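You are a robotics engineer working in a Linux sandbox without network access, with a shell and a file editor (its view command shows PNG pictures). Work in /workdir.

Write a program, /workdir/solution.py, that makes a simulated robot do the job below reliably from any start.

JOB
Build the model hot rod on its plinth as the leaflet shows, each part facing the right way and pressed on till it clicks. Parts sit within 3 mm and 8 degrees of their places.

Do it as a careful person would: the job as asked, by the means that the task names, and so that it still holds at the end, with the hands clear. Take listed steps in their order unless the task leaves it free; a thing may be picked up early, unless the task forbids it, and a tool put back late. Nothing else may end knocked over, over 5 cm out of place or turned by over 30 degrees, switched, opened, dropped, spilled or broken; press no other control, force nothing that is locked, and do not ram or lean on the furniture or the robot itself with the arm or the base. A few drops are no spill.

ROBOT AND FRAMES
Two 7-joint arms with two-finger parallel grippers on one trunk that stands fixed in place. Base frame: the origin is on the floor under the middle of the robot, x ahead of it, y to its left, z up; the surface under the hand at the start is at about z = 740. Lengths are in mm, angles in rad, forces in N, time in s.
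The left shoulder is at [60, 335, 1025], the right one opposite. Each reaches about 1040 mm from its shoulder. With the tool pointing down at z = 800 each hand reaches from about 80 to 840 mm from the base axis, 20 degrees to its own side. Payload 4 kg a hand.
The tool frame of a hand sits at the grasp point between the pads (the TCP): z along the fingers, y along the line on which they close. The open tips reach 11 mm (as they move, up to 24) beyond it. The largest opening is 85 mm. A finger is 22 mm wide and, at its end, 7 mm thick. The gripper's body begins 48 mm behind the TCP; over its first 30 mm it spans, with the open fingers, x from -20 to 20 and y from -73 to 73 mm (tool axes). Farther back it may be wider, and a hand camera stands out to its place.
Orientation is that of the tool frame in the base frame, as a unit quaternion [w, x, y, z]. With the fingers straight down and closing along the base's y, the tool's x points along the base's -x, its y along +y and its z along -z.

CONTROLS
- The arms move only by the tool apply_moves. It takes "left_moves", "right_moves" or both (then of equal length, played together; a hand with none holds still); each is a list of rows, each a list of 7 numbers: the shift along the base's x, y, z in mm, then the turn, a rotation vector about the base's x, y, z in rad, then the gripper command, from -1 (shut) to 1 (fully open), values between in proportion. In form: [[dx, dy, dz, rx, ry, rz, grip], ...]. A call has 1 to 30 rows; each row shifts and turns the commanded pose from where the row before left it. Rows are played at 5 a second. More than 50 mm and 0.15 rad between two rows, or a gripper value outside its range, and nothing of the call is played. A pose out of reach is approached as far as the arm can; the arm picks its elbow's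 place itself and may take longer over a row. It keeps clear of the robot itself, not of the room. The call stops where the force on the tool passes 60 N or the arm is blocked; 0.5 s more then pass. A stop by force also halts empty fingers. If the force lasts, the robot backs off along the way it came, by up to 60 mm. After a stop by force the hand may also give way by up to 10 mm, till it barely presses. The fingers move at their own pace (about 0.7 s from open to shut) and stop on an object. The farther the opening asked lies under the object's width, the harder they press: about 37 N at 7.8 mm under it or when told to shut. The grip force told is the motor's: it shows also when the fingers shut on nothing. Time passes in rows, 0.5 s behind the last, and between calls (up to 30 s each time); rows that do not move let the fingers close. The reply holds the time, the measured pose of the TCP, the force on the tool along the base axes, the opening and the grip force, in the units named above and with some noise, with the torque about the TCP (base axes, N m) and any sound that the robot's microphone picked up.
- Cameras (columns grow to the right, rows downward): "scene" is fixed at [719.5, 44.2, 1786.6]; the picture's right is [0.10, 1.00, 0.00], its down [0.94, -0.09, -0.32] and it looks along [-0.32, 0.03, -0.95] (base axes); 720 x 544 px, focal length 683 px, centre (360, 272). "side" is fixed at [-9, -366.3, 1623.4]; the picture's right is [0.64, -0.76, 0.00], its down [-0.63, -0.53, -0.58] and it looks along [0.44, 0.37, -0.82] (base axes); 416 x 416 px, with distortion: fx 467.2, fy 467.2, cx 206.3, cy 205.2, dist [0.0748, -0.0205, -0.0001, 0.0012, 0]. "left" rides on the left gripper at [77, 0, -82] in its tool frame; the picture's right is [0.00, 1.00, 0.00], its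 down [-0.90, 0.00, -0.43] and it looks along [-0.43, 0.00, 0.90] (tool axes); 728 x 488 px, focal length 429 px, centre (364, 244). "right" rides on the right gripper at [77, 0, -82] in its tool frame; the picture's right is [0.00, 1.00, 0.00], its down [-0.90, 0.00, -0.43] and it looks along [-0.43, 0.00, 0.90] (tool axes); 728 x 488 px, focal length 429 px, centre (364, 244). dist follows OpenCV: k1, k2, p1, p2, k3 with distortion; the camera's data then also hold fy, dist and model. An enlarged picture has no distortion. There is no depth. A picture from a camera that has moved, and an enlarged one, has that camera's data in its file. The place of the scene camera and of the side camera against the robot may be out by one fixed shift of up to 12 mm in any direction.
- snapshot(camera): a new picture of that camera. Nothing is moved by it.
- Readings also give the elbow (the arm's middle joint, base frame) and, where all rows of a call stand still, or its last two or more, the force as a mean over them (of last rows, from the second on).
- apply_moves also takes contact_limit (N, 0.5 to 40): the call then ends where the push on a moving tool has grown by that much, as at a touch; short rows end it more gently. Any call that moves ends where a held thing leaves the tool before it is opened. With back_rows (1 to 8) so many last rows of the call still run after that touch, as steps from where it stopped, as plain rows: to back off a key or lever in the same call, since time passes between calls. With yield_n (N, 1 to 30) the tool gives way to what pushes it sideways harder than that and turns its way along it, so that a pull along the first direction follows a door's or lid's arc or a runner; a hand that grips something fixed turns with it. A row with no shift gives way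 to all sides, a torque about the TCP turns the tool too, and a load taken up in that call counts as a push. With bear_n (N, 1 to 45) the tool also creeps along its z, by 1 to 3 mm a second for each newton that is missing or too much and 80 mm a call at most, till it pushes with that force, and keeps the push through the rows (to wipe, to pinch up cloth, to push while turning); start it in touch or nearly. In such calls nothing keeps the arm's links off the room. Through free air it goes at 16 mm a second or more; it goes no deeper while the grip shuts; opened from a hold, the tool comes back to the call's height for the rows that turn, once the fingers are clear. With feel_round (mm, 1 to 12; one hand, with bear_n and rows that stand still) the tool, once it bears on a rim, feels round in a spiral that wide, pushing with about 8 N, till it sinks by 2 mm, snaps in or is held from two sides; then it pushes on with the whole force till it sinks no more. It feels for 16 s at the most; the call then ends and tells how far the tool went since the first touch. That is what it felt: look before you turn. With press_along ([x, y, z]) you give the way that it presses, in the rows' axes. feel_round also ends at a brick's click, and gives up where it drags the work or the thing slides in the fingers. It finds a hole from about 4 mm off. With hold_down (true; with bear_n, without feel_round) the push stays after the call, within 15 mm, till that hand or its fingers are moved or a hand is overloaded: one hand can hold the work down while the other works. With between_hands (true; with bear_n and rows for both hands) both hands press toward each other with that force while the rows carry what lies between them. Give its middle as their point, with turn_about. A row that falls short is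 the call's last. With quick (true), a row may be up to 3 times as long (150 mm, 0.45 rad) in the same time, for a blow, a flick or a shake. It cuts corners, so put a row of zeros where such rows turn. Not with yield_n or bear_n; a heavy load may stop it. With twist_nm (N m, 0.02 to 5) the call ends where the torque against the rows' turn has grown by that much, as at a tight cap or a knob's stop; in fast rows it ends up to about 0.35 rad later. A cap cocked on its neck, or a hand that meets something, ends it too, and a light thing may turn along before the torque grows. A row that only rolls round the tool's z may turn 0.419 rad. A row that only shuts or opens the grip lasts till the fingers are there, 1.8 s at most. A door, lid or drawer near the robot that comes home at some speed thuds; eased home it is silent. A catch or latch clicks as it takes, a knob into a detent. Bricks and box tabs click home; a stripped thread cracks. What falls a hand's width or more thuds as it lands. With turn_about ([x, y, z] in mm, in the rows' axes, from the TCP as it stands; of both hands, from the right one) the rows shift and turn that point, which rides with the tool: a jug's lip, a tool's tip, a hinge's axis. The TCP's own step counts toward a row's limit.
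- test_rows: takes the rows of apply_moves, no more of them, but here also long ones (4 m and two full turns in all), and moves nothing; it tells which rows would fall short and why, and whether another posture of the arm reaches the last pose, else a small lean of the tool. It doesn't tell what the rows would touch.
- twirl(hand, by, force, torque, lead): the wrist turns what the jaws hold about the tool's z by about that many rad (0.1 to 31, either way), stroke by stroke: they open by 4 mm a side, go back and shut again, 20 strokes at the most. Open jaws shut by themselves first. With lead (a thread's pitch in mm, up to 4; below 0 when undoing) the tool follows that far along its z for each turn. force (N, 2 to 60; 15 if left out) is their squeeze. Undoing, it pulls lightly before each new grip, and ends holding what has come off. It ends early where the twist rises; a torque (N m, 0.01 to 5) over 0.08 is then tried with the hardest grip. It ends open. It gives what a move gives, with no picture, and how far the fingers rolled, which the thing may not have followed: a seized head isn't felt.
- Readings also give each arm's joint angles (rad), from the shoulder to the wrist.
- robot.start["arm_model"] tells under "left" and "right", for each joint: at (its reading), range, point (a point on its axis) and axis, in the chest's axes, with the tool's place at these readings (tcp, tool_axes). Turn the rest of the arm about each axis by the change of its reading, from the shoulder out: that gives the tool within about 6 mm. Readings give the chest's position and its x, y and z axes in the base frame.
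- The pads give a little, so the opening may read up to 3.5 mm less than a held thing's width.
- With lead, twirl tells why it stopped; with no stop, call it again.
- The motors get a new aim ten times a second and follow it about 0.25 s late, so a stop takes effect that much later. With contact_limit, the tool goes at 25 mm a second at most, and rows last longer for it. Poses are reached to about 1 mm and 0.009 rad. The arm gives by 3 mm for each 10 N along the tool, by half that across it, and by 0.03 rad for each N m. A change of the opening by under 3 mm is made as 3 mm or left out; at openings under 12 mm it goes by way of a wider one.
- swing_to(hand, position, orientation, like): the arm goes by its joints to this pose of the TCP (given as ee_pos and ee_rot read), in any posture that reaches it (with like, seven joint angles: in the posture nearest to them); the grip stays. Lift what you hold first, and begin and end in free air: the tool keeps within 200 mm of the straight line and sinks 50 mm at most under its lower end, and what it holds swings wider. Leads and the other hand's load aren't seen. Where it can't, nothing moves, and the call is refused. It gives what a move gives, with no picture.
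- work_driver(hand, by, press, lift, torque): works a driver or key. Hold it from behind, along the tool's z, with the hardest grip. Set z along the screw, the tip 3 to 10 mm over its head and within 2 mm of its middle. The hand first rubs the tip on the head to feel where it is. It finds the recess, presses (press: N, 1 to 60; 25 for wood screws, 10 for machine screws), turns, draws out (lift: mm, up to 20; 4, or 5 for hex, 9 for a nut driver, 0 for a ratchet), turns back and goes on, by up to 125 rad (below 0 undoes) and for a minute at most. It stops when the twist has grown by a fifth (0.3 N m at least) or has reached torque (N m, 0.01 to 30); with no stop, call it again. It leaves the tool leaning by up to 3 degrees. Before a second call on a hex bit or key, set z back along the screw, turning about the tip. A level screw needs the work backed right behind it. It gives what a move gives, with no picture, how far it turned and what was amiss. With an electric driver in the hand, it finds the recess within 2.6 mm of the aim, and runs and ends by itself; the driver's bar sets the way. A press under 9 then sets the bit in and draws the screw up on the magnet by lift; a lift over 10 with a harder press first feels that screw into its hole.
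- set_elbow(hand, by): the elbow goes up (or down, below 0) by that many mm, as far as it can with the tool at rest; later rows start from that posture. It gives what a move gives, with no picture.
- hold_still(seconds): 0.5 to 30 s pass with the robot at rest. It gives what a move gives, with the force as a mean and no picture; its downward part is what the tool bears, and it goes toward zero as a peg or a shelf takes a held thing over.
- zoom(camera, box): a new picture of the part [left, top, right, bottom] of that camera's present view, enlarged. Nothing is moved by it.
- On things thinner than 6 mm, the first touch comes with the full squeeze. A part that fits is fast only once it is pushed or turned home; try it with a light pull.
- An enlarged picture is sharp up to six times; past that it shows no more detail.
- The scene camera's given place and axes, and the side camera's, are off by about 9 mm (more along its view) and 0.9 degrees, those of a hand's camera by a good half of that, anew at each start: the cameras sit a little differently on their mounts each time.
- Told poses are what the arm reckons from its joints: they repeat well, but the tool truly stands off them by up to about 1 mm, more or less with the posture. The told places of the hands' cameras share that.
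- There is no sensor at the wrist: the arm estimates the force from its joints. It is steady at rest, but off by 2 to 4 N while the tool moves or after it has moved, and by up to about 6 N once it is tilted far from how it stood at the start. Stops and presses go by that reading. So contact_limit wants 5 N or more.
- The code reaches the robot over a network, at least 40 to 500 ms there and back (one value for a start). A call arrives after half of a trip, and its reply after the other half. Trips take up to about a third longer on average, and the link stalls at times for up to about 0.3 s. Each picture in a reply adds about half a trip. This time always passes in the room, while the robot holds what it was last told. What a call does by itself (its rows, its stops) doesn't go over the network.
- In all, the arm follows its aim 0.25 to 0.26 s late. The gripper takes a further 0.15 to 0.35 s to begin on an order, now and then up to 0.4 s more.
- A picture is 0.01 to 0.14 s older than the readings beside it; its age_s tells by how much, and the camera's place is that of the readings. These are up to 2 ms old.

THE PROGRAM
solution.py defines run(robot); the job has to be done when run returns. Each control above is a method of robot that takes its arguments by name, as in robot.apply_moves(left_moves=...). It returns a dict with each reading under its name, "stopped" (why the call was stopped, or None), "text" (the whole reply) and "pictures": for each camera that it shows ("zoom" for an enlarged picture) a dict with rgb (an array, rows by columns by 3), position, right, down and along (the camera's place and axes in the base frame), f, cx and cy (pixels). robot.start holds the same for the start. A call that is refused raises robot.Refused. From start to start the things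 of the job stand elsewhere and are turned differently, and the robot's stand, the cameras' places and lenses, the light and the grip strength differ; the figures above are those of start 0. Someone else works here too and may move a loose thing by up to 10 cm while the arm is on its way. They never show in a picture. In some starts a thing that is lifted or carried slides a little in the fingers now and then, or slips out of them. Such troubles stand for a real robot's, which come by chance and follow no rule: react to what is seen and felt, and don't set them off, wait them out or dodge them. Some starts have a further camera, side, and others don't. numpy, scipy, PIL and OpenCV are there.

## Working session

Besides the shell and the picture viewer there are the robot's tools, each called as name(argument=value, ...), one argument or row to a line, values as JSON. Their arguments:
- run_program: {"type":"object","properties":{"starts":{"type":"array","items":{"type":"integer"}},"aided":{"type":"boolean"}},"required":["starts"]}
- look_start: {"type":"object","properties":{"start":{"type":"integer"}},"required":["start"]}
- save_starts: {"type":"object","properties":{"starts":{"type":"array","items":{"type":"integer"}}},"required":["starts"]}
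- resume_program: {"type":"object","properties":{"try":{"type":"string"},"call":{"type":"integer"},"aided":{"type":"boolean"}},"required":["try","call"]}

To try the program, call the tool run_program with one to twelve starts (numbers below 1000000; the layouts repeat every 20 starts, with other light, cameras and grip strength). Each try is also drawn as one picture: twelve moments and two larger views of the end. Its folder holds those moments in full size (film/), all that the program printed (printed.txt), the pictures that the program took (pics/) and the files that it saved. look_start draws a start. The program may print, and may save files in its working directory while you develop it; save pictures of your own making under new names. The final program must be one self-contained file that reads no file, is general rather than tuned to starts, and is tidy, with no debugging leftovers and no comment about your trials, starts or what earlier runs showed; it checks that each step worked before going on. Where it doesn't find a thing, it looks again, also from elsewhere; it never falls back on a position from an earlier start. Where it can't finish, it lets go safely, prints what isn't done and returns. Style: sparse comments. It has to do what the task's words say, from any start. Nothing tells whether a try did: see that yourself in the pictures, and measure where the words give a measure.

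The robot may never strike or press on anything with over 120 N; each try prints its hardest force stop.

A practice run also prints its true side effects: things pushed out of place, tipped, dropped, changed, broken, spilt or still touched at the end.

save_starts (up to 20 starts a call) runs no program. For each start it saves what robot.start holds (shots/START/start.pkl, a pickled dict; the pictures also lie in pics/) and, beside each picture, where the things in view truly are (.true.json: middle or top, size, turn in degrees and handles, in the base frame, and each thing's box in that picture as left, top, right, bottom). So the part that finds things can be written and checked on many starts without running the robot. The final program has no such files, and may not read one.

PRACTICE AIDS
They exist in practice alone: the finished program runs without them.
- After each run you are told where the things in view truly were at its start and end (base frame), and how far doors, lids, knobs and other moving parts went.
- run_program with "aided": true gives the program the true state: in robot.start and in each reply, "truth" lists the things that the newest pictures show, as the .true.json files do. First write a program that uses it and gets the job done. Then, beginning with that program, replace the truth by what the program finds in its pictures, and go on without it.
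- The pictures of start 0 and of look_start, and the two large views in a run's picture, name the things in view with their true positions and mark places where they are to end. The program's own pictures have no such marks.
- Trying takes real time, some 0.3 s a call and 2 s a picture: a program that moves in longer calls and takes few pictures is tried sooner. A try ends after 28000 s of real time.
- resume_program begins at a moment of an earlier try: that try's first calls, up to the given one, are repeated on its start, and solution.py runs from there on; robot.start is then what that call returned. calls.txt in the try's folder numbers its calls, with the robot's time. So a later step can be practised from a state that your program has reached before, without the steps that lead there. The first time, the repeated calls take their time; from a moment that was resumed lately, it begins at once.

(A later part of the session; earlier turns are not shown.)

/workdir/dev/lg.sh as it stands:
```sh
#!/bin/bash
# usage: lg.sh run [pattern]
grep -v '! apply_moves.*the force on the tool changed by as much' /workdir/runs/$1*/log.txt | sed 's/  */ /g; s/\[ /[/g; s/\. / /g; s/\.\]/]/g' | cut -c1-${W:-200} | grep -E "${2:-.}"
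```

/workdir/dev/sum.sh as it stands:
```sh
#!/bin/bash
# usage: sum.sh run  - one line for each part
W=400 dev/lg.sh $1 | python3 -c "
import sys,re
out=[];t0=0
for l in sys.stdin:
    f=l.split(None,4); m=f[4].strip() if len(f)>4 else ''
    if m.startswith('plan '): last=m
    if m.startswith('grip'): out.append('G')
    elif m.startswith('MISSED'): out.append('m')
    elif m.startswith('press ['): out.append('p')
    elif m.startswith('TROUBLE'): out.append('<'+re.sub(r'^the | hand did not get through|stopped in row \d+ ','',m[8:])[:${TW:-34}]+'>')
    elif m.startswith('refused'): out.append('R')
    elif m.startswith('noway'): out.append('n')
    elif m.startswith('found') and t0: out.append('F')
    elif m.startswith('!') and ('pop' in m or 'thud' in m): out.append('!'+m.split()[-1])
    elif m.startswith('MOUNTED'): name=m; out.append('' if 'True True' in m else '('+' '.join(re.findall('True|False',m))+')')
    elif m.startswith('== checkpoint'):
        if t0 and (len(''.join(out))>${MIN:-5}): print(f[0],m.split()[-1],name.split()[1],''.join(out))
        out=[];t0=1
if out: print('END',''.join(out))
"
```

run_program(
  starts=[35,37,24,26,27,28,29,38,39,31],
)

```text
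start 35: the program ran to its end; ended at 2499 s after 1333 calls; force stops 0; side effects: none; picture: runs/031_start35/film.png
truly, at the start (base frame, mm): chassis plinth middle [420.0, 108.0, 767.0], turned 20.0 degrees; narrow wheel middle [303.0, 397.0, 768.0], turned -95.0 degrees; narrow wheel middle [296.0, 308.0, 768.0], turned -95.0 degrees; wide wheel middle [294.0, -58.0, 773.0], turned -94.0 degrees; wide wheel middle [287.0, -147.0, 773.0], turned -94.0 degrees; engine block middle [368.0, 349.0, 766.0], turned 66.0 degrees; ribbed blower middle [408.0, 427.0, 758.0], turned -82.0 degrees; air scoop middle [518.0, 529.0, 752.0], turned -110.0 degrees; radiator middle [451.0, 288.0, 754.0], turned 154.0 degrees; headlamp bar middle [528.0, 324.0, 754.0], turned -102.0 degrees; exhaust stack middle [497.0, 458.0, 755.0], turned 22.0 degrees; exhaust stack middle [343.0, 473.0, 747.0], turned -13.0 degrees; car body middle [424.0, -132.0, 766.0], turned 179.0 degrees; bucket seat middle [443.0, -229.0, 759.0], turned 73.0 degrees; bucket seat middle [487.0, -239.0, 759.0], turned -53.0 degrees; steering column middle [558.0, -254.0, 758.0], turned -2.0 degrees
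truly, at the end (base frame, mm): chassis plinth middle [420.0, 109.0, 767.0], turned 19.0 degrees; narrow wheel middle [323.0, 119.0, 777.0], turned -161.0 degrees; narrow wheel middle [351.0, 40.0, 777.0], turned -161.0 degrees; wide wheel middle [506.0, 92.0, 782.0], turned 19.0 degrees; wide wheel middle [477.0, 175.0, 782.0], turned 19.0 degrees; engine block middle [378.0, 94.0, 806.0], turned 19.0 degrees; ribbed blower middle [370.0, 91.0, 828.0], turned 19.0 degrees; air scoop middle [374.0, 93.0, 842.0], turned 19.0 degrees; radiator middle [338.0, 80.0, 811.0], turned 19.0 degrees; headlamp bar middle [322.0, 74.0, 800.0], turned 19.0 degrees; exhaust stack middle [386.0, 61.0, 805.0], turned -161.0 degrees; exhaust stack middle [363.0, 125.0, 805.0], turned 20.0 degrees; car body middle [445.0, 117.0, 807.0], turned 19.0 degrees; bucket seat middle [456.0, 134.0, 819.0], turned 19.0 degrees; bucket seat middle [464.0, 111.0, 819.0], turned 19.0 degrees; steering column middle [437.0, 101.0, 819.0], turned 19.0 degrees
unseen []
The hot rod is built.

start 37: the program ran to its end; ended at 3729 s after 2009 calls; force stops 0; side effects: none; picture: runs/031_start37/film.png
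truly, at the start (base frame, mm): chassis plinth middle [524.0, 24.0, 767.0], turned -17.0 degrees; narrow wheel middle [408.0, 357.0, 768.0], turned -96.0 degrees; narrow wheel middle [400.0, 268.0, 768.0], turned -96.0 degrees; wide wheel middle [412.0, -178.0, 773.0], turned -102.0 degrees; wide wheel middle [393.0, -266.0, 773.0], turned -102.0 degrees; engine block middle [498.0, 212.0, 766.0], turned 1.0 degrees; ribbed blower middle [634.0, 297.0, 758.0], turned 51.0 degrees; air scoop middle [693.0, 435.0, 752.0], turned -175.0 degrees; radiator middle [679.0, 221.0, 753.0], turned 0.0 degrees; headlamp bar middle [590.0, 255.0, 754.0], turned 7.0 degrees; exhaust stack middle [585.0, 356.0, 755.0], turned -175.0 degrees; exhaust stack middle [643.0, 365.0, 765.0], turned -90.0 degrees; car body middle [557.0, -141.0, 765.0], turned -74.0 degrees; bucket seat middle [487.0, -326.0, 759.0], turned -35.0 degrees; bucket seat middle [444.0, -350.0, 755.0], turned -20.0 degrees; steering column middle [643.0, -394.0, 755.0], turned -115.0 degrees
truly, at the end (base frame, mm): chassis plinth middle [527.0, 22.0, 767.0], turned -21.0 degrees; narrow wheel middle [430.0, 14.0, 777.0], turned -21.0 degrees; narrow wheel middle [459.0, 93.0, 777.0], turned -21.0 degrees; wide wheel middle [583.0, -46.0, 782.0], turned -21.0 degrees; wide wheel middle [614.0, 37.0, 782.0], turned -21.0 degrees; engine block middle [485.0, 38.0, 806.0], turned -21.0 degrees; ribbed blower middle [477.0, 41.0, 828.0], turned -20.0 degrees; air scoop middle [481.0, 40.0, 842.0], turned -20.0 degrees; radiator middle [445.0, 53.0, 811.0], turned -22.0 degrees; headlamp bar middle [429.0, 59.0, 800.0], turned -20.0 degrees; exhaust stack middle [470.0, 8.0, 805.0], turned 159.0 degrees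; exhaust stack middle [494.0, 71.0, 805.0], turned -21.0 degrees; car body middle [551.0, 13.0, 807.0], turned -21.0 degrees; bucket seat middle [562.0, -4.0, 819.0], turned -21.0 degrees; bucket seat middle [571.0, 19.0, 819.0], turned -21.0 degrees; steering column middle [535.0, 6.0, 819.0], turned -20.0 degrees
unseen []
The hot rod is built.

start 24: the program ran to its end; ended at 2514 s after 1337 calls; force stops 0; side effects: none; picture: runs/031_start24/film.png
truly, at the start (base frame, mm): chassis plinth middle [403.0, 23.0, 767.0], turned 92.0 degrees; narrow wheel middle [247.0, 286.0, 768.0], turned -90.0 degrees; narrow wheel middle [248.0, 196.0, 768.0], turned -90.0 degrees; wide wheel middle [263.0, -157.0, 773.0], turned -91.0 degrees; wide wheel middle [261.0, -247.0, 773.0], turned -91.0 degrees; engine block middle [328.0, 335.0, 766.0], turned 51.0 degrees; ribbed blower middle [449.0, 222.0, 758.0], turned -87.0 degrees; air scoop middle [474.0, 421.0, 757.0], turned -34.0 degrees; radiator middle [520.0, 190.0, 754.0], turned -47.0 degrees; headlamp bar middle [521.0, 290.0, 754.0], turned 141.0 degrees; exhaust stack middle [447.0, 352.0, 755.0], turned 163.0 degrees; exhaust stack middle [493.0, 365.0, 765.0], turned -90.0 degrees; car body middle [356.0, -239.0, 766.0], turned -4.0 degrees; bucket seat middle [439.0, -366.0, 759.0], turned -131.0 degrees; bucket seat middle [434.0, -326.0, 759.0], turned 12.0 degrees; steering column middle [519.0, -334.0, 755.0], turned 3.0 degrees
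truly, at the end (base frame, mm): chassis plinth middle [403.0, 23.0, 767.0], turned 92.0 degrees; narrow wheel middle [448.0, -64.0, 777.0], turned 92.0 degrees; narrow wheel middle [364.0, -66.0, 777.0], turned 92.0 degrees; wide wheel middle [445.0, 100.0, 782.0], turned 92.0 degrees; wide wheel middle [357.0, 98.0, 782.0], turned 92.0 degrees; engine block middle [405.0, -22.0, 806.0], turned 92.0 degrees; ribbed blower middle [405.0, -30.0, 828.0], turned 91.0 degrees; air scoop middle [405.0, -26.0, 842.0], turned 91.0 degrees; radiator middle [406.0, -64.0, 811.0], turned 91.0 degrees; headlamp bar middle [406.0, -81.0, 800.0], turned 91.0 degrees; exhaust stack middle [438.0, -24.0, 805.0], turned -88.0 degrees; exhaust stack middle [371.0, -26.0, 805.0], turned 92.0 degrees; car body middle [403.0, 49.0, 807.0], turned 92.0 degrees; bucket seat middle [415.0, 66.0, 819.0], turned 92.0 degrees; bucket seat middle [390.0, 65.0, 819.0], turned 90.0 degrees; steering column middle [416.0, 37.0, 819.0], turned 92.0 degrees
unseen []
The hot rod is built.

start 26: the simulator could not run this start; take another

start 27: the program ran to its end; ended at 2639 s after 1364 calls; force stops 0; side effects: none; picture: runs/031_start27/film.png
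truly, at the start (base frame, mm): chassis plinth middle [569.0, -77.0, 767.0], turned -180.0 degrees; narrow wheel middle [448.0, 235.0, 768.0], turned -90.0 degrees; narrow wheel middle [448.0, 145.0, 768.0], turned -90.0 degrees; wide wheel middle [449.0, -212.0, 773.0], turned -84.0 degrees; wide wheel middle [458.0, -301.0, 773.0], turned -84.0 degrees; engine block middle [531.0, 220.0, 766.0], turned 87.0 degrees; ribbed blower middle [667.0, 211.0, 758.0], turned -123.0 degrees; air scoop middle [512.0, 360.0, 752.0], turned -8.0 degrees; radiator middle [537.0, 292.0, 754.0], turned -177.0 degrees; headlamp bar middle [737.0, 157.0, 746.0], turned 0.0 degrees; exhaust stack middle [622.0, 315.0, 765.0], turned 90.0 degrees; exhaust stack middle [667.0, 323.0, 755.0], turned -173.0 degrees; car body middle [554.0, -230.0, 766.0], turned -10.0 degrees; bucket seat middle [532.0, -378.0, 759.0], turned -2.0 degrees; bucket seat middle [518.0, -430.0, 757.0], turned 96.0 degrees; steering column middle [571.0, -434.0, 758.0], turned 79.0 degrees
truly, at the end (base frame, mm): chassis plinth middle [571.0, -77.0, 767.0], turned 180.0 degrees; narrow wheel middle [659.0, -35.0, 777.0], turned 180.0 degrees; narrow wheel middle [659.0, -119.0, 777.0], turned 180.0 degrees; wide wheel middle [495.0, -33.0, 782.0], turned 180.0 degrees; wide wheel middle [495.0, -121.0, 782.0], turned 180.0 degrees; engine block middle [616.0, -77.0, 806.0], turned 180.0 degrees; ribbed blower middle [624.0, -77.0, 828.0], turned -180.0 degrees; air scoop middle [620.0, -77.0, 842.0], turned -180.0 degrees; radiator middle [658.0, -77.0, 811.0], turned -180.0 degrees; headlamp bar middle [675.0, -77.0, 800.0], turned 180.0 degrees; exhaust stack middle [619.0, -111.0, 805.0], turned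 180.0 degrees; exhaust stack middle [619.0, -44.0, 805.0], turned 0.0 degrees; car body middle [545.0, -77.0, 807.0], turned 180.0 degrees; bucket seat middle [529.0, -64.0, 819.0], turned -180.0 degrees; bucket seat middle [529.0, -90.0, 819.0], turned 179.0 degrees; steering column middle [558.0, -64.0, 819.0], turned 180.0 degrees
unseen []
The hot rod is built.

start 28: the program ran to its end; ended at 2824 s after 1308 calls; force stops 0; side effects: none; picture: runs/031_start28/film.png
truly, at the start (base frame, mm): chassis plinth middle [420.0, 129.0, 767.0], turned -148.0 degrees; narrow wheel middle [303.0, 451.0, 768.0], turned -89.0 degrees; narrow wheel middle [305.0, 361.0, 768.0], turned -89.0 degrees; wide wheel middle [312.0, -74.0, 773.0], turned -89.0 degrees; wide wheel middle [314.0, -164.0, 773.0], turned -89.0 degrees; engine block middle [380.0, 362.0, 766.0], turned 35.0 degrees; ribbed blower middle [586.0, 365.0, 755.0], turned -49.0 degrees; air scoop middle [414.0, 550.0, 751.0], turned -22.0 degrees; radiator middle [475.0, 376.0, 754.0], turned 52.0 degrees; headlamp bar middle [366.0, 427.0, 750.0], turned 179.0 degrees; exhaust stack middle [434.0, 481.0, 755.0], turned 7.0 degrees; exhaust stack middle [543.0, 465.0, 765.0], turned -90.0 degrees; car body middle [430.0, -105.0, 766.0], turned -90.0 degrees; bucket seat middle [480.0, -322.0, 751.0], turned 46.0 degrees; bucket seat middle [371.0, -269.0, 759.0], turned -78.0 degrees; steering column middle [423.0, -300.0, 754.0], turned 34.0 degrees
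truly, at the end (base frame, mm): chassis plinth middle [421.0, 129.0, 767.0], turned -148.0 degrees; narrow wheel middle [474.0, 212.0, 777.0], turned -148.0 degrees; narrow wheel middle [518.0, 140.0, 777.0], turned -148.0 degrees; wide wheel middle [333.0, 127.0, 782.0], turned -148.0 degrees; wide wheel middle [380.0, 52.0, 782.0], turned -148.0 degrees; engine block middle [459.0, 153.0, 806.0], turned -148.0 degrees; ribbed blower middle [466.0, 157.0, 828.0], turned -148.0 degrees; air scoop middle [463.0, 155.0, 842.0], turned -148.0 degrees; radiator middle [495.0, 175.0, 811.0], turned -148.0 degrees; headlamp bar middle [510.0, 184.0, 800.0], turned -148.0 degrees; exhaust stack middle [444.0, 183.0, 805.0], turned 32.0 degrees; exhaust stack middle [480.0, 126.0, 805.0], turned -148.0 degrees; car body middle [399.0, 116.0, 807.0], turned -148.0 degrees; bucket seat middle [392.0, 97.0, 819.0], turned -148.0 degrees; bucket seat middle [379.0, 118.0, 819.0], turned -148.0 degrees; steering column middle [403.0, 133.0, 819.0], turned -148.0 degrees
unseen []
The hot rod is built.

start 29: the program ran to its end; ended at 2549 s after 1448 calls; force stops 0; side effects: none; picture: runs/031_start29/film.png
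truly, at the start (base frame, mm): chassis plinth middle [427.0, 29.0, 767.0], turned 173.0 degrees; narrow wheel middle [292.0, 332.0, 768.0], turned -94.0 degrees; narrow wheel middle [286.0, 242.0, 768.0], turned -94.0 degrees; wide wheel middle [288.0, -181.0, 773.0], turned -89.0 degrees; wide wheel middle [289.0, -271.0, 773.0], turned -89.0 degrees; engine block middle [379.0, 254.0, 766.0], turned -36.0 degrees; ribbed blower middle [520.0, 333.0, 758.0], turned 11.0 degrees; air scoop middle [535.0, 505.0, 751.0], turned 139.0 degrees; radiator middle [458.0, 324.0, 754.0], turned -32.0 degrees; headlamp bar middle [551.0, 248.0, 754.0], turned 26.0 degrees; exhaust stack middle [494.0, 425.0, 755.0], turned 66.0 degrees; exhaust stack middle [543.0, 415.0, 765.0], turned -90.0 degrees; car body middle [430.0, -155.0, 766.0], turned -90.0 degrees; bucket seat middle [515.0, -260.0, 759.0], turned -143.0 degrees; bucket seat middle [415.0, -278.0, 759.0], turned -169.0 degrees; steering column middle [542.0, -321.0, 758.0], turned -20.0 degrees
truly, at the end (base frame, mm): chassis plinth middle [428.0, 30.0, 767.0], turned 173.0 degrees; narrow wheel middle [521.0, 61.0, 777.0], turned 173.0 degrees; narrow wheel middle [510.0, -23.0, 777.0], turned 173.0 degrees; wide wheel middle [358.0, 83.0, 782.0], turned 173.0 degrees; wide wheel middle [347.0, -5.0, 782.0], turned 173.0 degrees; engine block middle [473.0, 24.0, 806.0], turned 173.0 degrees; ribbed blower middle [480.0, 23.0, 828.0], turned 173.0 degrees; air scoop middle [477.0, 24.0, 842.0], turned 172.0 degrees; radiator middle [514.0, 19.0, 811.0], turned 173.0 degrees; headlamp bar middle [531.0, 17.0, 800.0], turned 173.0 degrees; exhaust stack middle [480.0, 57.0, 805.0], turned -7.0 degrees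; exhaust stack middle [472.0, -10.0, 805.0], turned 173.0 degrees; car body middle [402.0, 33.0, 807.0], turned 173.0 degrees; bucket seat middle [385.0, 22.0, 819.0], turned 172.0 degrees; bucket seat middle [388.0, 47.0, 819.0], turned 172.0 degrees; steering column middle [416.0, 44.0, 819.0], turned 173.0 degrees
unseen []
The hot rod is built.

start 38: the program ran to its end; ended at 3394 s after 1852 calls; force stops 0; side effects: none; picture: runs/031_start38/film.png
truly, at the start (base frame, mm): chassis plinth middle [501.0, 79.0, 767.0], turned 19.0 degrees; narrow wheel middle [344.0, 385.0, 768.0], turned -94.0 degrees; narrow wheel middle [337.0, 295.0, 768.0], turned -94.0 degrees; wide wheel middle [355.0, -112.0, 773.0], turned -86.0 degrees; wide wheel middle [361.0, -202.0, 773.0], turned -86.0 degrees; engine block middle [481.0, 312.0, 766.0], turned -46.0 degrees; ribbed blower middle [455.0, 425.0, 758.0], turned -90.0 degrees; air scoop middle [572.0, 542.0, 749.0], turned 63.0 degrees; radiator middle [411.0, 301.0, 751.0], turned -180.0 degrees; headlamp bar middle [538.0, 403.0, 754.0], turned 131.0 degrees; exhaust stack middle [407.0, 444.0, 747.0], turned -179.0 degrees; exhaust stack middle [592.0, 465.0, 765.0], turned -90.0 degrees; car body middle [458.0, -91.0, 766.0], turned -125.0 degrees; bucket seat middle [470.0, -234.0, 759.0], turned -87.0 degrees; bucket seat middle [436.0, -301.0, 757.0], turned 176.0 degrees; steering column middle [625.0, -257.0, 755.0], turned -37.0 degrees
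truly, at the end (base frame, mm): chassis plinth middle [502.0, 80.0, 767.0], turned 19.0 degrees; narrow wheel middle [405.0, 92.0, 777.0], turned -161.0 degrees; narrow wheel middle [432.0, 12.0, 777.0], turned -161.0 degrees; wide wheel middle [588.0, 63.0, 782.0], turned 19.0 degrees; wide wheel middle [559.0, 146.0, 782.0], turned 19.0 degrees; engine block middle [459.0, 66.0, 806.0], turned 19.0 degrees; ribbed blower middle [452.0, 63.0, 828.0], turned 18.0 degrees; air scoop middle [455.0, 64.0, 842.0], turned 18.0 degrees; radiator middle [419.0, 52.0, 811.0], turned 19.0 degrees; headlamp bar middle [403.0, 47.0, 800.0], turned 19.0 degrees; exhaust stack middle [467.0, 33.0, 805.0], turned -161.0 degrees; exhaust stack middle [445.0, 96.0, 805.0], turned 18.0 degrees; car body middle [526.0, 88.0, 807.0], turned 19.0 degrees; bucket seat middle [545.0, 81.0, 819.0], turned 19.0 degrees; bucket seat middle [537.0, 105.0, 819.0], turned 19.0 degrees; steering column middle [518.0, 72.0, 819.0], turned 20.0 degrees
unseen []
The hot rod is built.

start 39: the simulator could not run this start; take another

start 31: the program did not end by itself; ended at 1631 s after 974 calls; force stops 0; side effects: rod seat near is still touched; picture: runs/031_start31/film.png
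truly, at the start (base frame, mm): chassis plinth middle [470.0, 70.0, 767.0], turned -90.0 degrees; narrow wheel middle [302.0, 369.0, 768.0], turned -98.0 degrees; narrow wheel middle [290.0, 280.0, 768.0], turned -98.0 degrees; wide wheel middle [285.0, -121.0, 773.0], turned -86.0 degrees; wide wheel middle [291.0, -211.0, 773.0], turned -86.0 degrees; engine block middle [399.0, 275.0, 766.0], turned 55.0 degrees; ribbed blower middle [436.0, 394.0, 758.0], turned -83.0 degrees; air scoop middle [426.0, 466.0, 757.0], turned 90.0 degrees; radiator middle [513.0, 324.0, 754.0], turned 38.0 degrees; headlamp bar middle [365.0, 370.0, 746.0], turned -4.0 degrees; exhaust stack middle [490.0, 435.0, 755.0], turned -10.0 degrees; exhaust stack middle [549.0, 414.0, 765.0], turned -92.0 degrees; car body middle [406.0, -238.0, 766.0], turned 7.0 degrees; bucket seat middle [493.0, -349.0, 755.0], turned -126.0 degrees; bucket seat middle [402.0, -322.0, 759.0], turned 109.0 degrees; steering column middle [454.0, -301.0, 758.0], turned -109.0 degrees
truly, at the end (base frame, mm): chassis plinth middle [470.0, 70.0, 767.0], turned -90.0 degrees; narrow wheel middle [428.0, 158.0, 777.0], turned -90.0 degrees; narrow wheel middle [512.0, 158.0, 777.0], turned -90.0 degrees; wide wheel middle [426.0, -6.0, 782.0], turned -90.0 degrees; wide wheel middle [514.0, -6.0, 782.0], turned -90.0 degrees; engine block middle [470.0, 115.0, 806.0], turned -90.0 degrees; ribbed blower middle [470.0, 123.0, 828.0], turned -90.0 degrees; air scoop middle [470.0, 119.0, 842.0], turned -88.0 degrees; radiator middle [470.0, 157.0, 811.0], turned -90.0 degrees; headlamp bar middle [470.0, 174.0, 800.0], turned -90.0 degrees; exhaust stack middle [437.0, 118.0, 805.0], turned 90.0 degrees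; exhaust stack middle [504.0, 118.0, 805.0], turned -90.0 degrees; car body middle [470.0, 44.0, 807.0], turned -90.0 degrees; bucket seat middle [492.0, -350.0, 755.0], turned -126.0 degrees; bucket seat middle [402.0, -322.0, 759.0], turned 109.0 degrees; steering column middle [458.0, 57.0, 819.0], turned -90.0 degrees
unseen []
```

```bash
cd /workdir; cat runs/031_start31/printed.txt | tail -20; tail -5 runs/031_start31/calls.txt | cut -c1-250; tail -8 runs/031_start31/log.txt | cut -c1-200; ls runs/031_start26 runs/031_start39; for s in 35 37 24 27 28 29 38 31; do echo "-- $s"; dev/sum.sh 031_start$s; done
```

```text
unseen []
970 1624.4 s apply_moves
971 1626.7 s apply_moves
972 1627.5 s apply_moves
973 1629.2 s apply_moves
974 1631.0 s apply_moves
952 t1594 r1130 v154 press [11.  14.6 18.5] [-2.3 -4.9 17.9] 22.70
959 t1602 r1134 v155 car 0.52 (0.52) [-0.07  0.22  0.25] [0.02 0.   0.01]
961 t1603 r1135 v156 sits steering column True 0.69 [ 0.4 -0.4  0.3][-0.  0. -0.]
961 t1603 r1135 v156 MOUNTED steering column True True [469.5  71.3]
961 t1603 r1135 v156 == checkpoint m13
961 t1603 r1151 v156 plan seat right 16.94 up [-0.01  0.98  0.17] tilt 12.51 w 8.50 room 12.00 [0. 0. 1.]
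969 t1621 r1161 v158 examine seat 0.87 (2.08 0.02) (260 260 259 259 175)
969 t1621 r1162 v158 plan seat right 16.72 up [0.01 0.98 0.18] tilt 12.18 w 8.50 room 12.00 [0. 0. 1.]
runs/031_start26:
fits.pkl
log.txt
pics
printed.txt
solution.py
state_m0.pkl
state_m1.pkl
state_m10.pkl
state_m11.pkl
state_m12.pkl
state_m13.pkl
state_m2.pkl
state_m3.pkl
state_m4.pkl
state_m5.pkl
state_m6.pkl
state_m7.pkl
state_m8.pkl
state_m9.pkl
views.pkl

runs/031_start39:
fits.pkl
log.txt
pics
printed.txt
solution.py
state_m0.pkl
views.pkl
-- 35
850 m11 radiator GGmmmp
1197 m16 windscreen Gmmmmp
1328 m18 roll <pictures of the roll bar disagree>Gmp
-- 37
535 m6 exhaust GGmmmmmp
1039 m9 air GGmmmmmmmmmmm<air scoop does not go onto its peg>Gmmmmmmmmmmm<air scoop does not go onto its peg>Gmmp
1885 m16 windscreen GGmmmmmmmmmmm<windscreen does not go onto its pe>Gmmmmmmmmmmm<windscreen does not go onto its pe>Gp
-- 24
774 m10 headlamp GGGmpp
-- 27
610 m8 blower G<blower is not in the grip><blower is not where it was>FGp
-- 28
623 m8 blower G<blower is not in the grip><blower is not where it was>FGp
-- 29
657 m9 air GGmmmmp
854 m10 headlamp GG!thud<left arm was stopped: stopped (lef>FnnnGGp
1381 m17 tank G!thud<right arm was stopped: stopped (ri>FGp
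-- 38
549 m6 exhaust GG<exhaust is not in the grip><exhaust is not where it was>FGmmmmp
1546 m16 windscreen G<windscreen is not in the grip>G<windscreen is not where it was>FG<windscreen is not in the grip><right: out of reach><right: (right hand): the force on ><right: (right hand): the force on ><right: (right hand): the force on ><right: (right hand): the force on ><right: (right hand): the force on ><right: (right hand): the force on ><right: (right hand): the force on >G<windscreen is not in the grip><right: (right hand): the force on >G<windscreen is not in the grip>G<windscreen is not in the grip>GGp
1670 m17 tank GGmmmp
1847 m18 roll G!thud<right: (right hand): the held thin>FnnnGGmp
-- 31
204 m1 narrow G<no clear way for the left arm>Gp
322 m2 narrow nGG<no clear way for the left arm>Gp
```

```bash
cd /workdir && for s in 26 39 31; do echo "== $s"; tail -4 runs/031_start$s/log.txt | cut -c1-200; ls -la --time-style=full-iso runs/031_start$s/log.txt runs/031_start$s/solution.py | cut -c25-; cat runs/031_start$s/printed.txt; done; for s in 35 37 24 27 28 29 38; do tail -1 runs/031_start$s/log.txt; ls -la --time-style=full-iso runs/031_start$s/log.txt runs/031_start$s/state_m0.pkl| cut -c25-; done; df -h /workdir | tail -1; du -sh runs; free -g
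```

```text
== 26
1518 t2737 r2134 v221 car 0.51 (0.51) [ 0.05 -0.13  0.36] [ 0.03 -0.01 -0.04]
1520 t2740 r2136 v222 sits steering column True 0.61 [ 0.4 -0.3  0.3][-0.  0. -0.]
1520 t2740 r2136 v222 MOUNTED steering column True True [364.   13.7]
1520 t2740 r2136 v222 == checkpoint m13
  39122 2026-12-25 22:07:36.308854208 +0000 runs/031_start26/log.txt
 130764 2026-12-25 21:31:58.281577823 +0000 runs/031_start26/solution.py
unseen []
== 39
650 t1142 r945 v100 car 0.50 (0.50) [0.07 0.09 0.15] [ 0.02 -0.01 -0.02]
650 t1142 r961 v100 found exhaust [343.8 169.3 748.1][ -47. -109.   92.]
749 t1322 r1063 v116 car 0.48 (0.48 0.45 0.42) [ 0.62  0.46 -1.26] [-0.19 -0.06  0.03]
856 t1562 r1405 v132 car 0.56 (0.56) [-0.75 -0.95  1.2 ] [0.1  0.13 0.02]
   2464 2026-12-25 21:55:24.783183759 +0000 runs/031_start39/log.txt
 130764 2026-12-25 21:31:57.456803890 +0000 runs/031_start39/solution.py
unseen ['engine block', 'exhaust', 'exhaust', 'blower', 'air scoop', 'headlamp bar', 'radiator']
== 31
961 t1603 r1135 v156 == checkpoint m13
961 t1603 r1151 v156 plan seat right 16.94 up [-0.01  0.98  0.17] tilt 12.51 w 8.50 room 12.00 [0. 0. 1.]
969 t1621 r1161 v158 examine seat 0.87 (2.08 0.02) (260 260 259 259 175)
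969 t1621 r1162 v158 plan seat right 16.72 up [0.01 0.98 0.18] tilt 12.18 w 8.50 room 12.00 [0. 0. 1.]
  25162 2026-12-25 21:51:39.915193858 +0000 runs/031_start31/log.txt
 130764 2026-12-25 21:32:13.024073212 +0000 runs/031_start31/solution.py
unseen []
1328 t2489 r2546 v222 == checkpoint m18
   35855 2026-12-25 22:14:43.749088641 +0000 runs/031_start35/log.txt
 2142309 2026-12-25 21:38:13.587230069 +0000 runs/031_start35/state_m0.pkl
2004 t3720 r3241 v341 == checkpoint m18
   60493 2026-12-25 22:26:32.212481366 +0000 runs/031_start37/log.txt
 2142305 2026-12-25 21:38:12.939230098 +0000 runs/031_start37/state_m0.pkl
1332 t2505 r2552 v217 == checkpoint m18
   34965 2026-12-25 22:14:49.807501199 +0000 runs/031_start24/log.txt
 2142298 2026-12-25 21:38:09.983072117 +0000 runs/031_start24/state_m0.pkl
1359 t2629 r2551 v217 == checkpoint m18
   34758 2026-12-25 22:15:04.235130792 +0000 runs/031_start27/log.txt
 2142303 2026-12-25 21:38:07.659230336 +0000 runs/031_start27/state_m0.pkl
1303 t2812 r2596 v214 == checkpoint m18
   33886 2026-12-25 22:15:15.800393910 +0000 runs/031_start28/log.txt
 2142292 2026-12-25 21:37:45.714809955 +0000 runs/031_start28/state_m0.pkl
1443 t2540 r2588 v235 == checkpoint m18
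   37691 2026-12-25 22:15:25.951150659 +0000 runs/031_start29/log.txt
 2142298 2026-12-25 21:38:00.159123435 +0000 runs/031_start29/state_m0.pkl
1847 t3384 r2930 v302 == checkpoint m18
   49018 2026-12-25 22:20:50.449693017 +0000 runs/031_start38/log.txt
 2142302 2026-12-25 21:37:05.708628502 +0000 runs/031_start38/state_m0.pkl
/dev/vda        252G   11G   71G  13% /
8.9G	runs
               total        used        free      shared  buff/cache   available
Mem:               3           0           2           0           0           3
Swap:              0           0           0
```

```bash
cd /workdir && dmesg 2>/dev/null | grep -iE 'oom|killed' | tail -8 | cut -c1-220; free -m; cat runs/031_start39/log.txt | cut -c1-170 | sed 's/  */ /g'
```

```text
               total        used        free      shared  buff/cache   available
Mem:            3984         374        2884          13         973        3610
Swap:              0           0           0
14 t18 r25 v6 rough 0.53 0.34
66 t117 r71 v14 board 0.48 [482.3 291.2 739.9][-0. -0. 3.]
90 t155 r92 v18 board 0.42 [482.5 291.2 739.7][ 0. -0. 3.]
90 t155 r94 v18 board 0.48 [315.1 290.2 740.5][ 0. 0. -2.]
90 t155 r275 v18 found narrow wheel [307.5 246. 768.2][-125. 8. -125.]
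90 t155 r275 v18 found narrow wheel [322.5 335.7 768.1][ -5. -90. 3.]
90 t155 r276 v18 board 0.43 [ 475.2 -272.3 740.6][-0. -0. -0.]
115 t227 r302 v22 board 0.45 [ 475. -272.8 740.8][-0. -0. -0.]
115 t227 r304 v22 board 0.60 [ 308.1 -223.6 740.6][ 0. -0. 7.]
115 t227 r382 v22 found body [ 406.3 -191. 748.9][ -0. -0. -33.]
115 t227 r382 v22 found tank [ 592.5 -298.6 753. ][-54. 72. 82.]
115 t227 r382 v22 found roll bar [ 530.4 -243. 748.8][-0. 0. 90.]
115 t227 r382 v22 found wide wheel [ 302.5 -269.4 773.2][-126. -13. -127.]
115 t227 r382 v22 found wide wheel [ 313.6 -177.6 773.2][ 10. -89. 1.]
115 t227 r382 v22 found seat [ 532.4 -340.8 759.8][ 83. -41. -40.]
115 t227 r382 v22 found seat [ 501.7 -355.3 759.8][ 71. -66. -66.]
115 t227 r382 v22 found windscreen [ 528.6 -180.3 754.8][-23. -97. -20.]
115 t227 r382 v22 found steering column [ 386.2 -403.5 750.3][17. 74. 68.]
115 t227 r382 v22 == checkpoint m0
174 t348 r440 v30 car 0.49 (0.49 0.46 0.43) [ 0.23 -0.37 -0.12] [ 0.08 -0. 0.01]
273 t535 r559 v46 car 0.47 (0.47 0.44 0.42) [ 0.65 0.51 -1.01] [-0.13 -0.08 0.08]
380 t720 r673 v62 car 0.55 (0.55) [-0.7 -1.09 1.41] [-0.03 0.19 0.05]
513 t937 r817 v82 refused [-1.04 -0.69 -1.23 1.77 -0.17 1.21 -0.12] [-1.1 -0.78 -1.39 1.75 -0.19 1.2 -0.21]
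518 t942 r819 v82 refused [-0.71 -0.71 -1.31 1.85 0.21 1.18 -0.41] [-1.1 -0.78 -1.39 1.75 -0.19 1.2 -0.21]
522 t943 r820 v82 refused [-0.88 -0.72 -1.31 1.82 0.03 1.17 -0.36] [-1.1 -0.78 -1.39 1.75 -0.19 1.2 -0.21]
525 t943 r820 v82 refused [-0.89 -0.73 -1.32 1.82 0.08 1.21 -0.39] [-1.1 -0.78 -1.39 1.75 -0.19 1.2 -0.21]
584 t1029 r873 v90 car 0.49 (0.49 0.46 0.43) [-0.13 0.57 -0.23] [ 0.15 -0.09 -0.11]
584 t1029 r880 v90 found exhaust [343.6 169.2 747.9][ -47. -109. 92.]
590 t1045 r887 v92 examine exhaust 0.64 (0.86 0.01) (358 358 356 327 327)
650 t1142 r945 v100 car 0.50 (0.50) [0.07 0.09 0.15] [ 0.02 -0.01 -0.02]
650 t1142 r961 v100 found exhaust [343.8 169.3 748.1][ -47. -109. 92.]
749 t1322 r1063 v116 car 0.48 (0.48 0.45 0.42) [ 0.62 0.46 -1.26] [-0.19 -0.06 0.03]
856 t1562 r1405 v132 car 0.56 (0.56) [-0.75 -0.95 1.2 ] [0.1 0.13 0.02]
```

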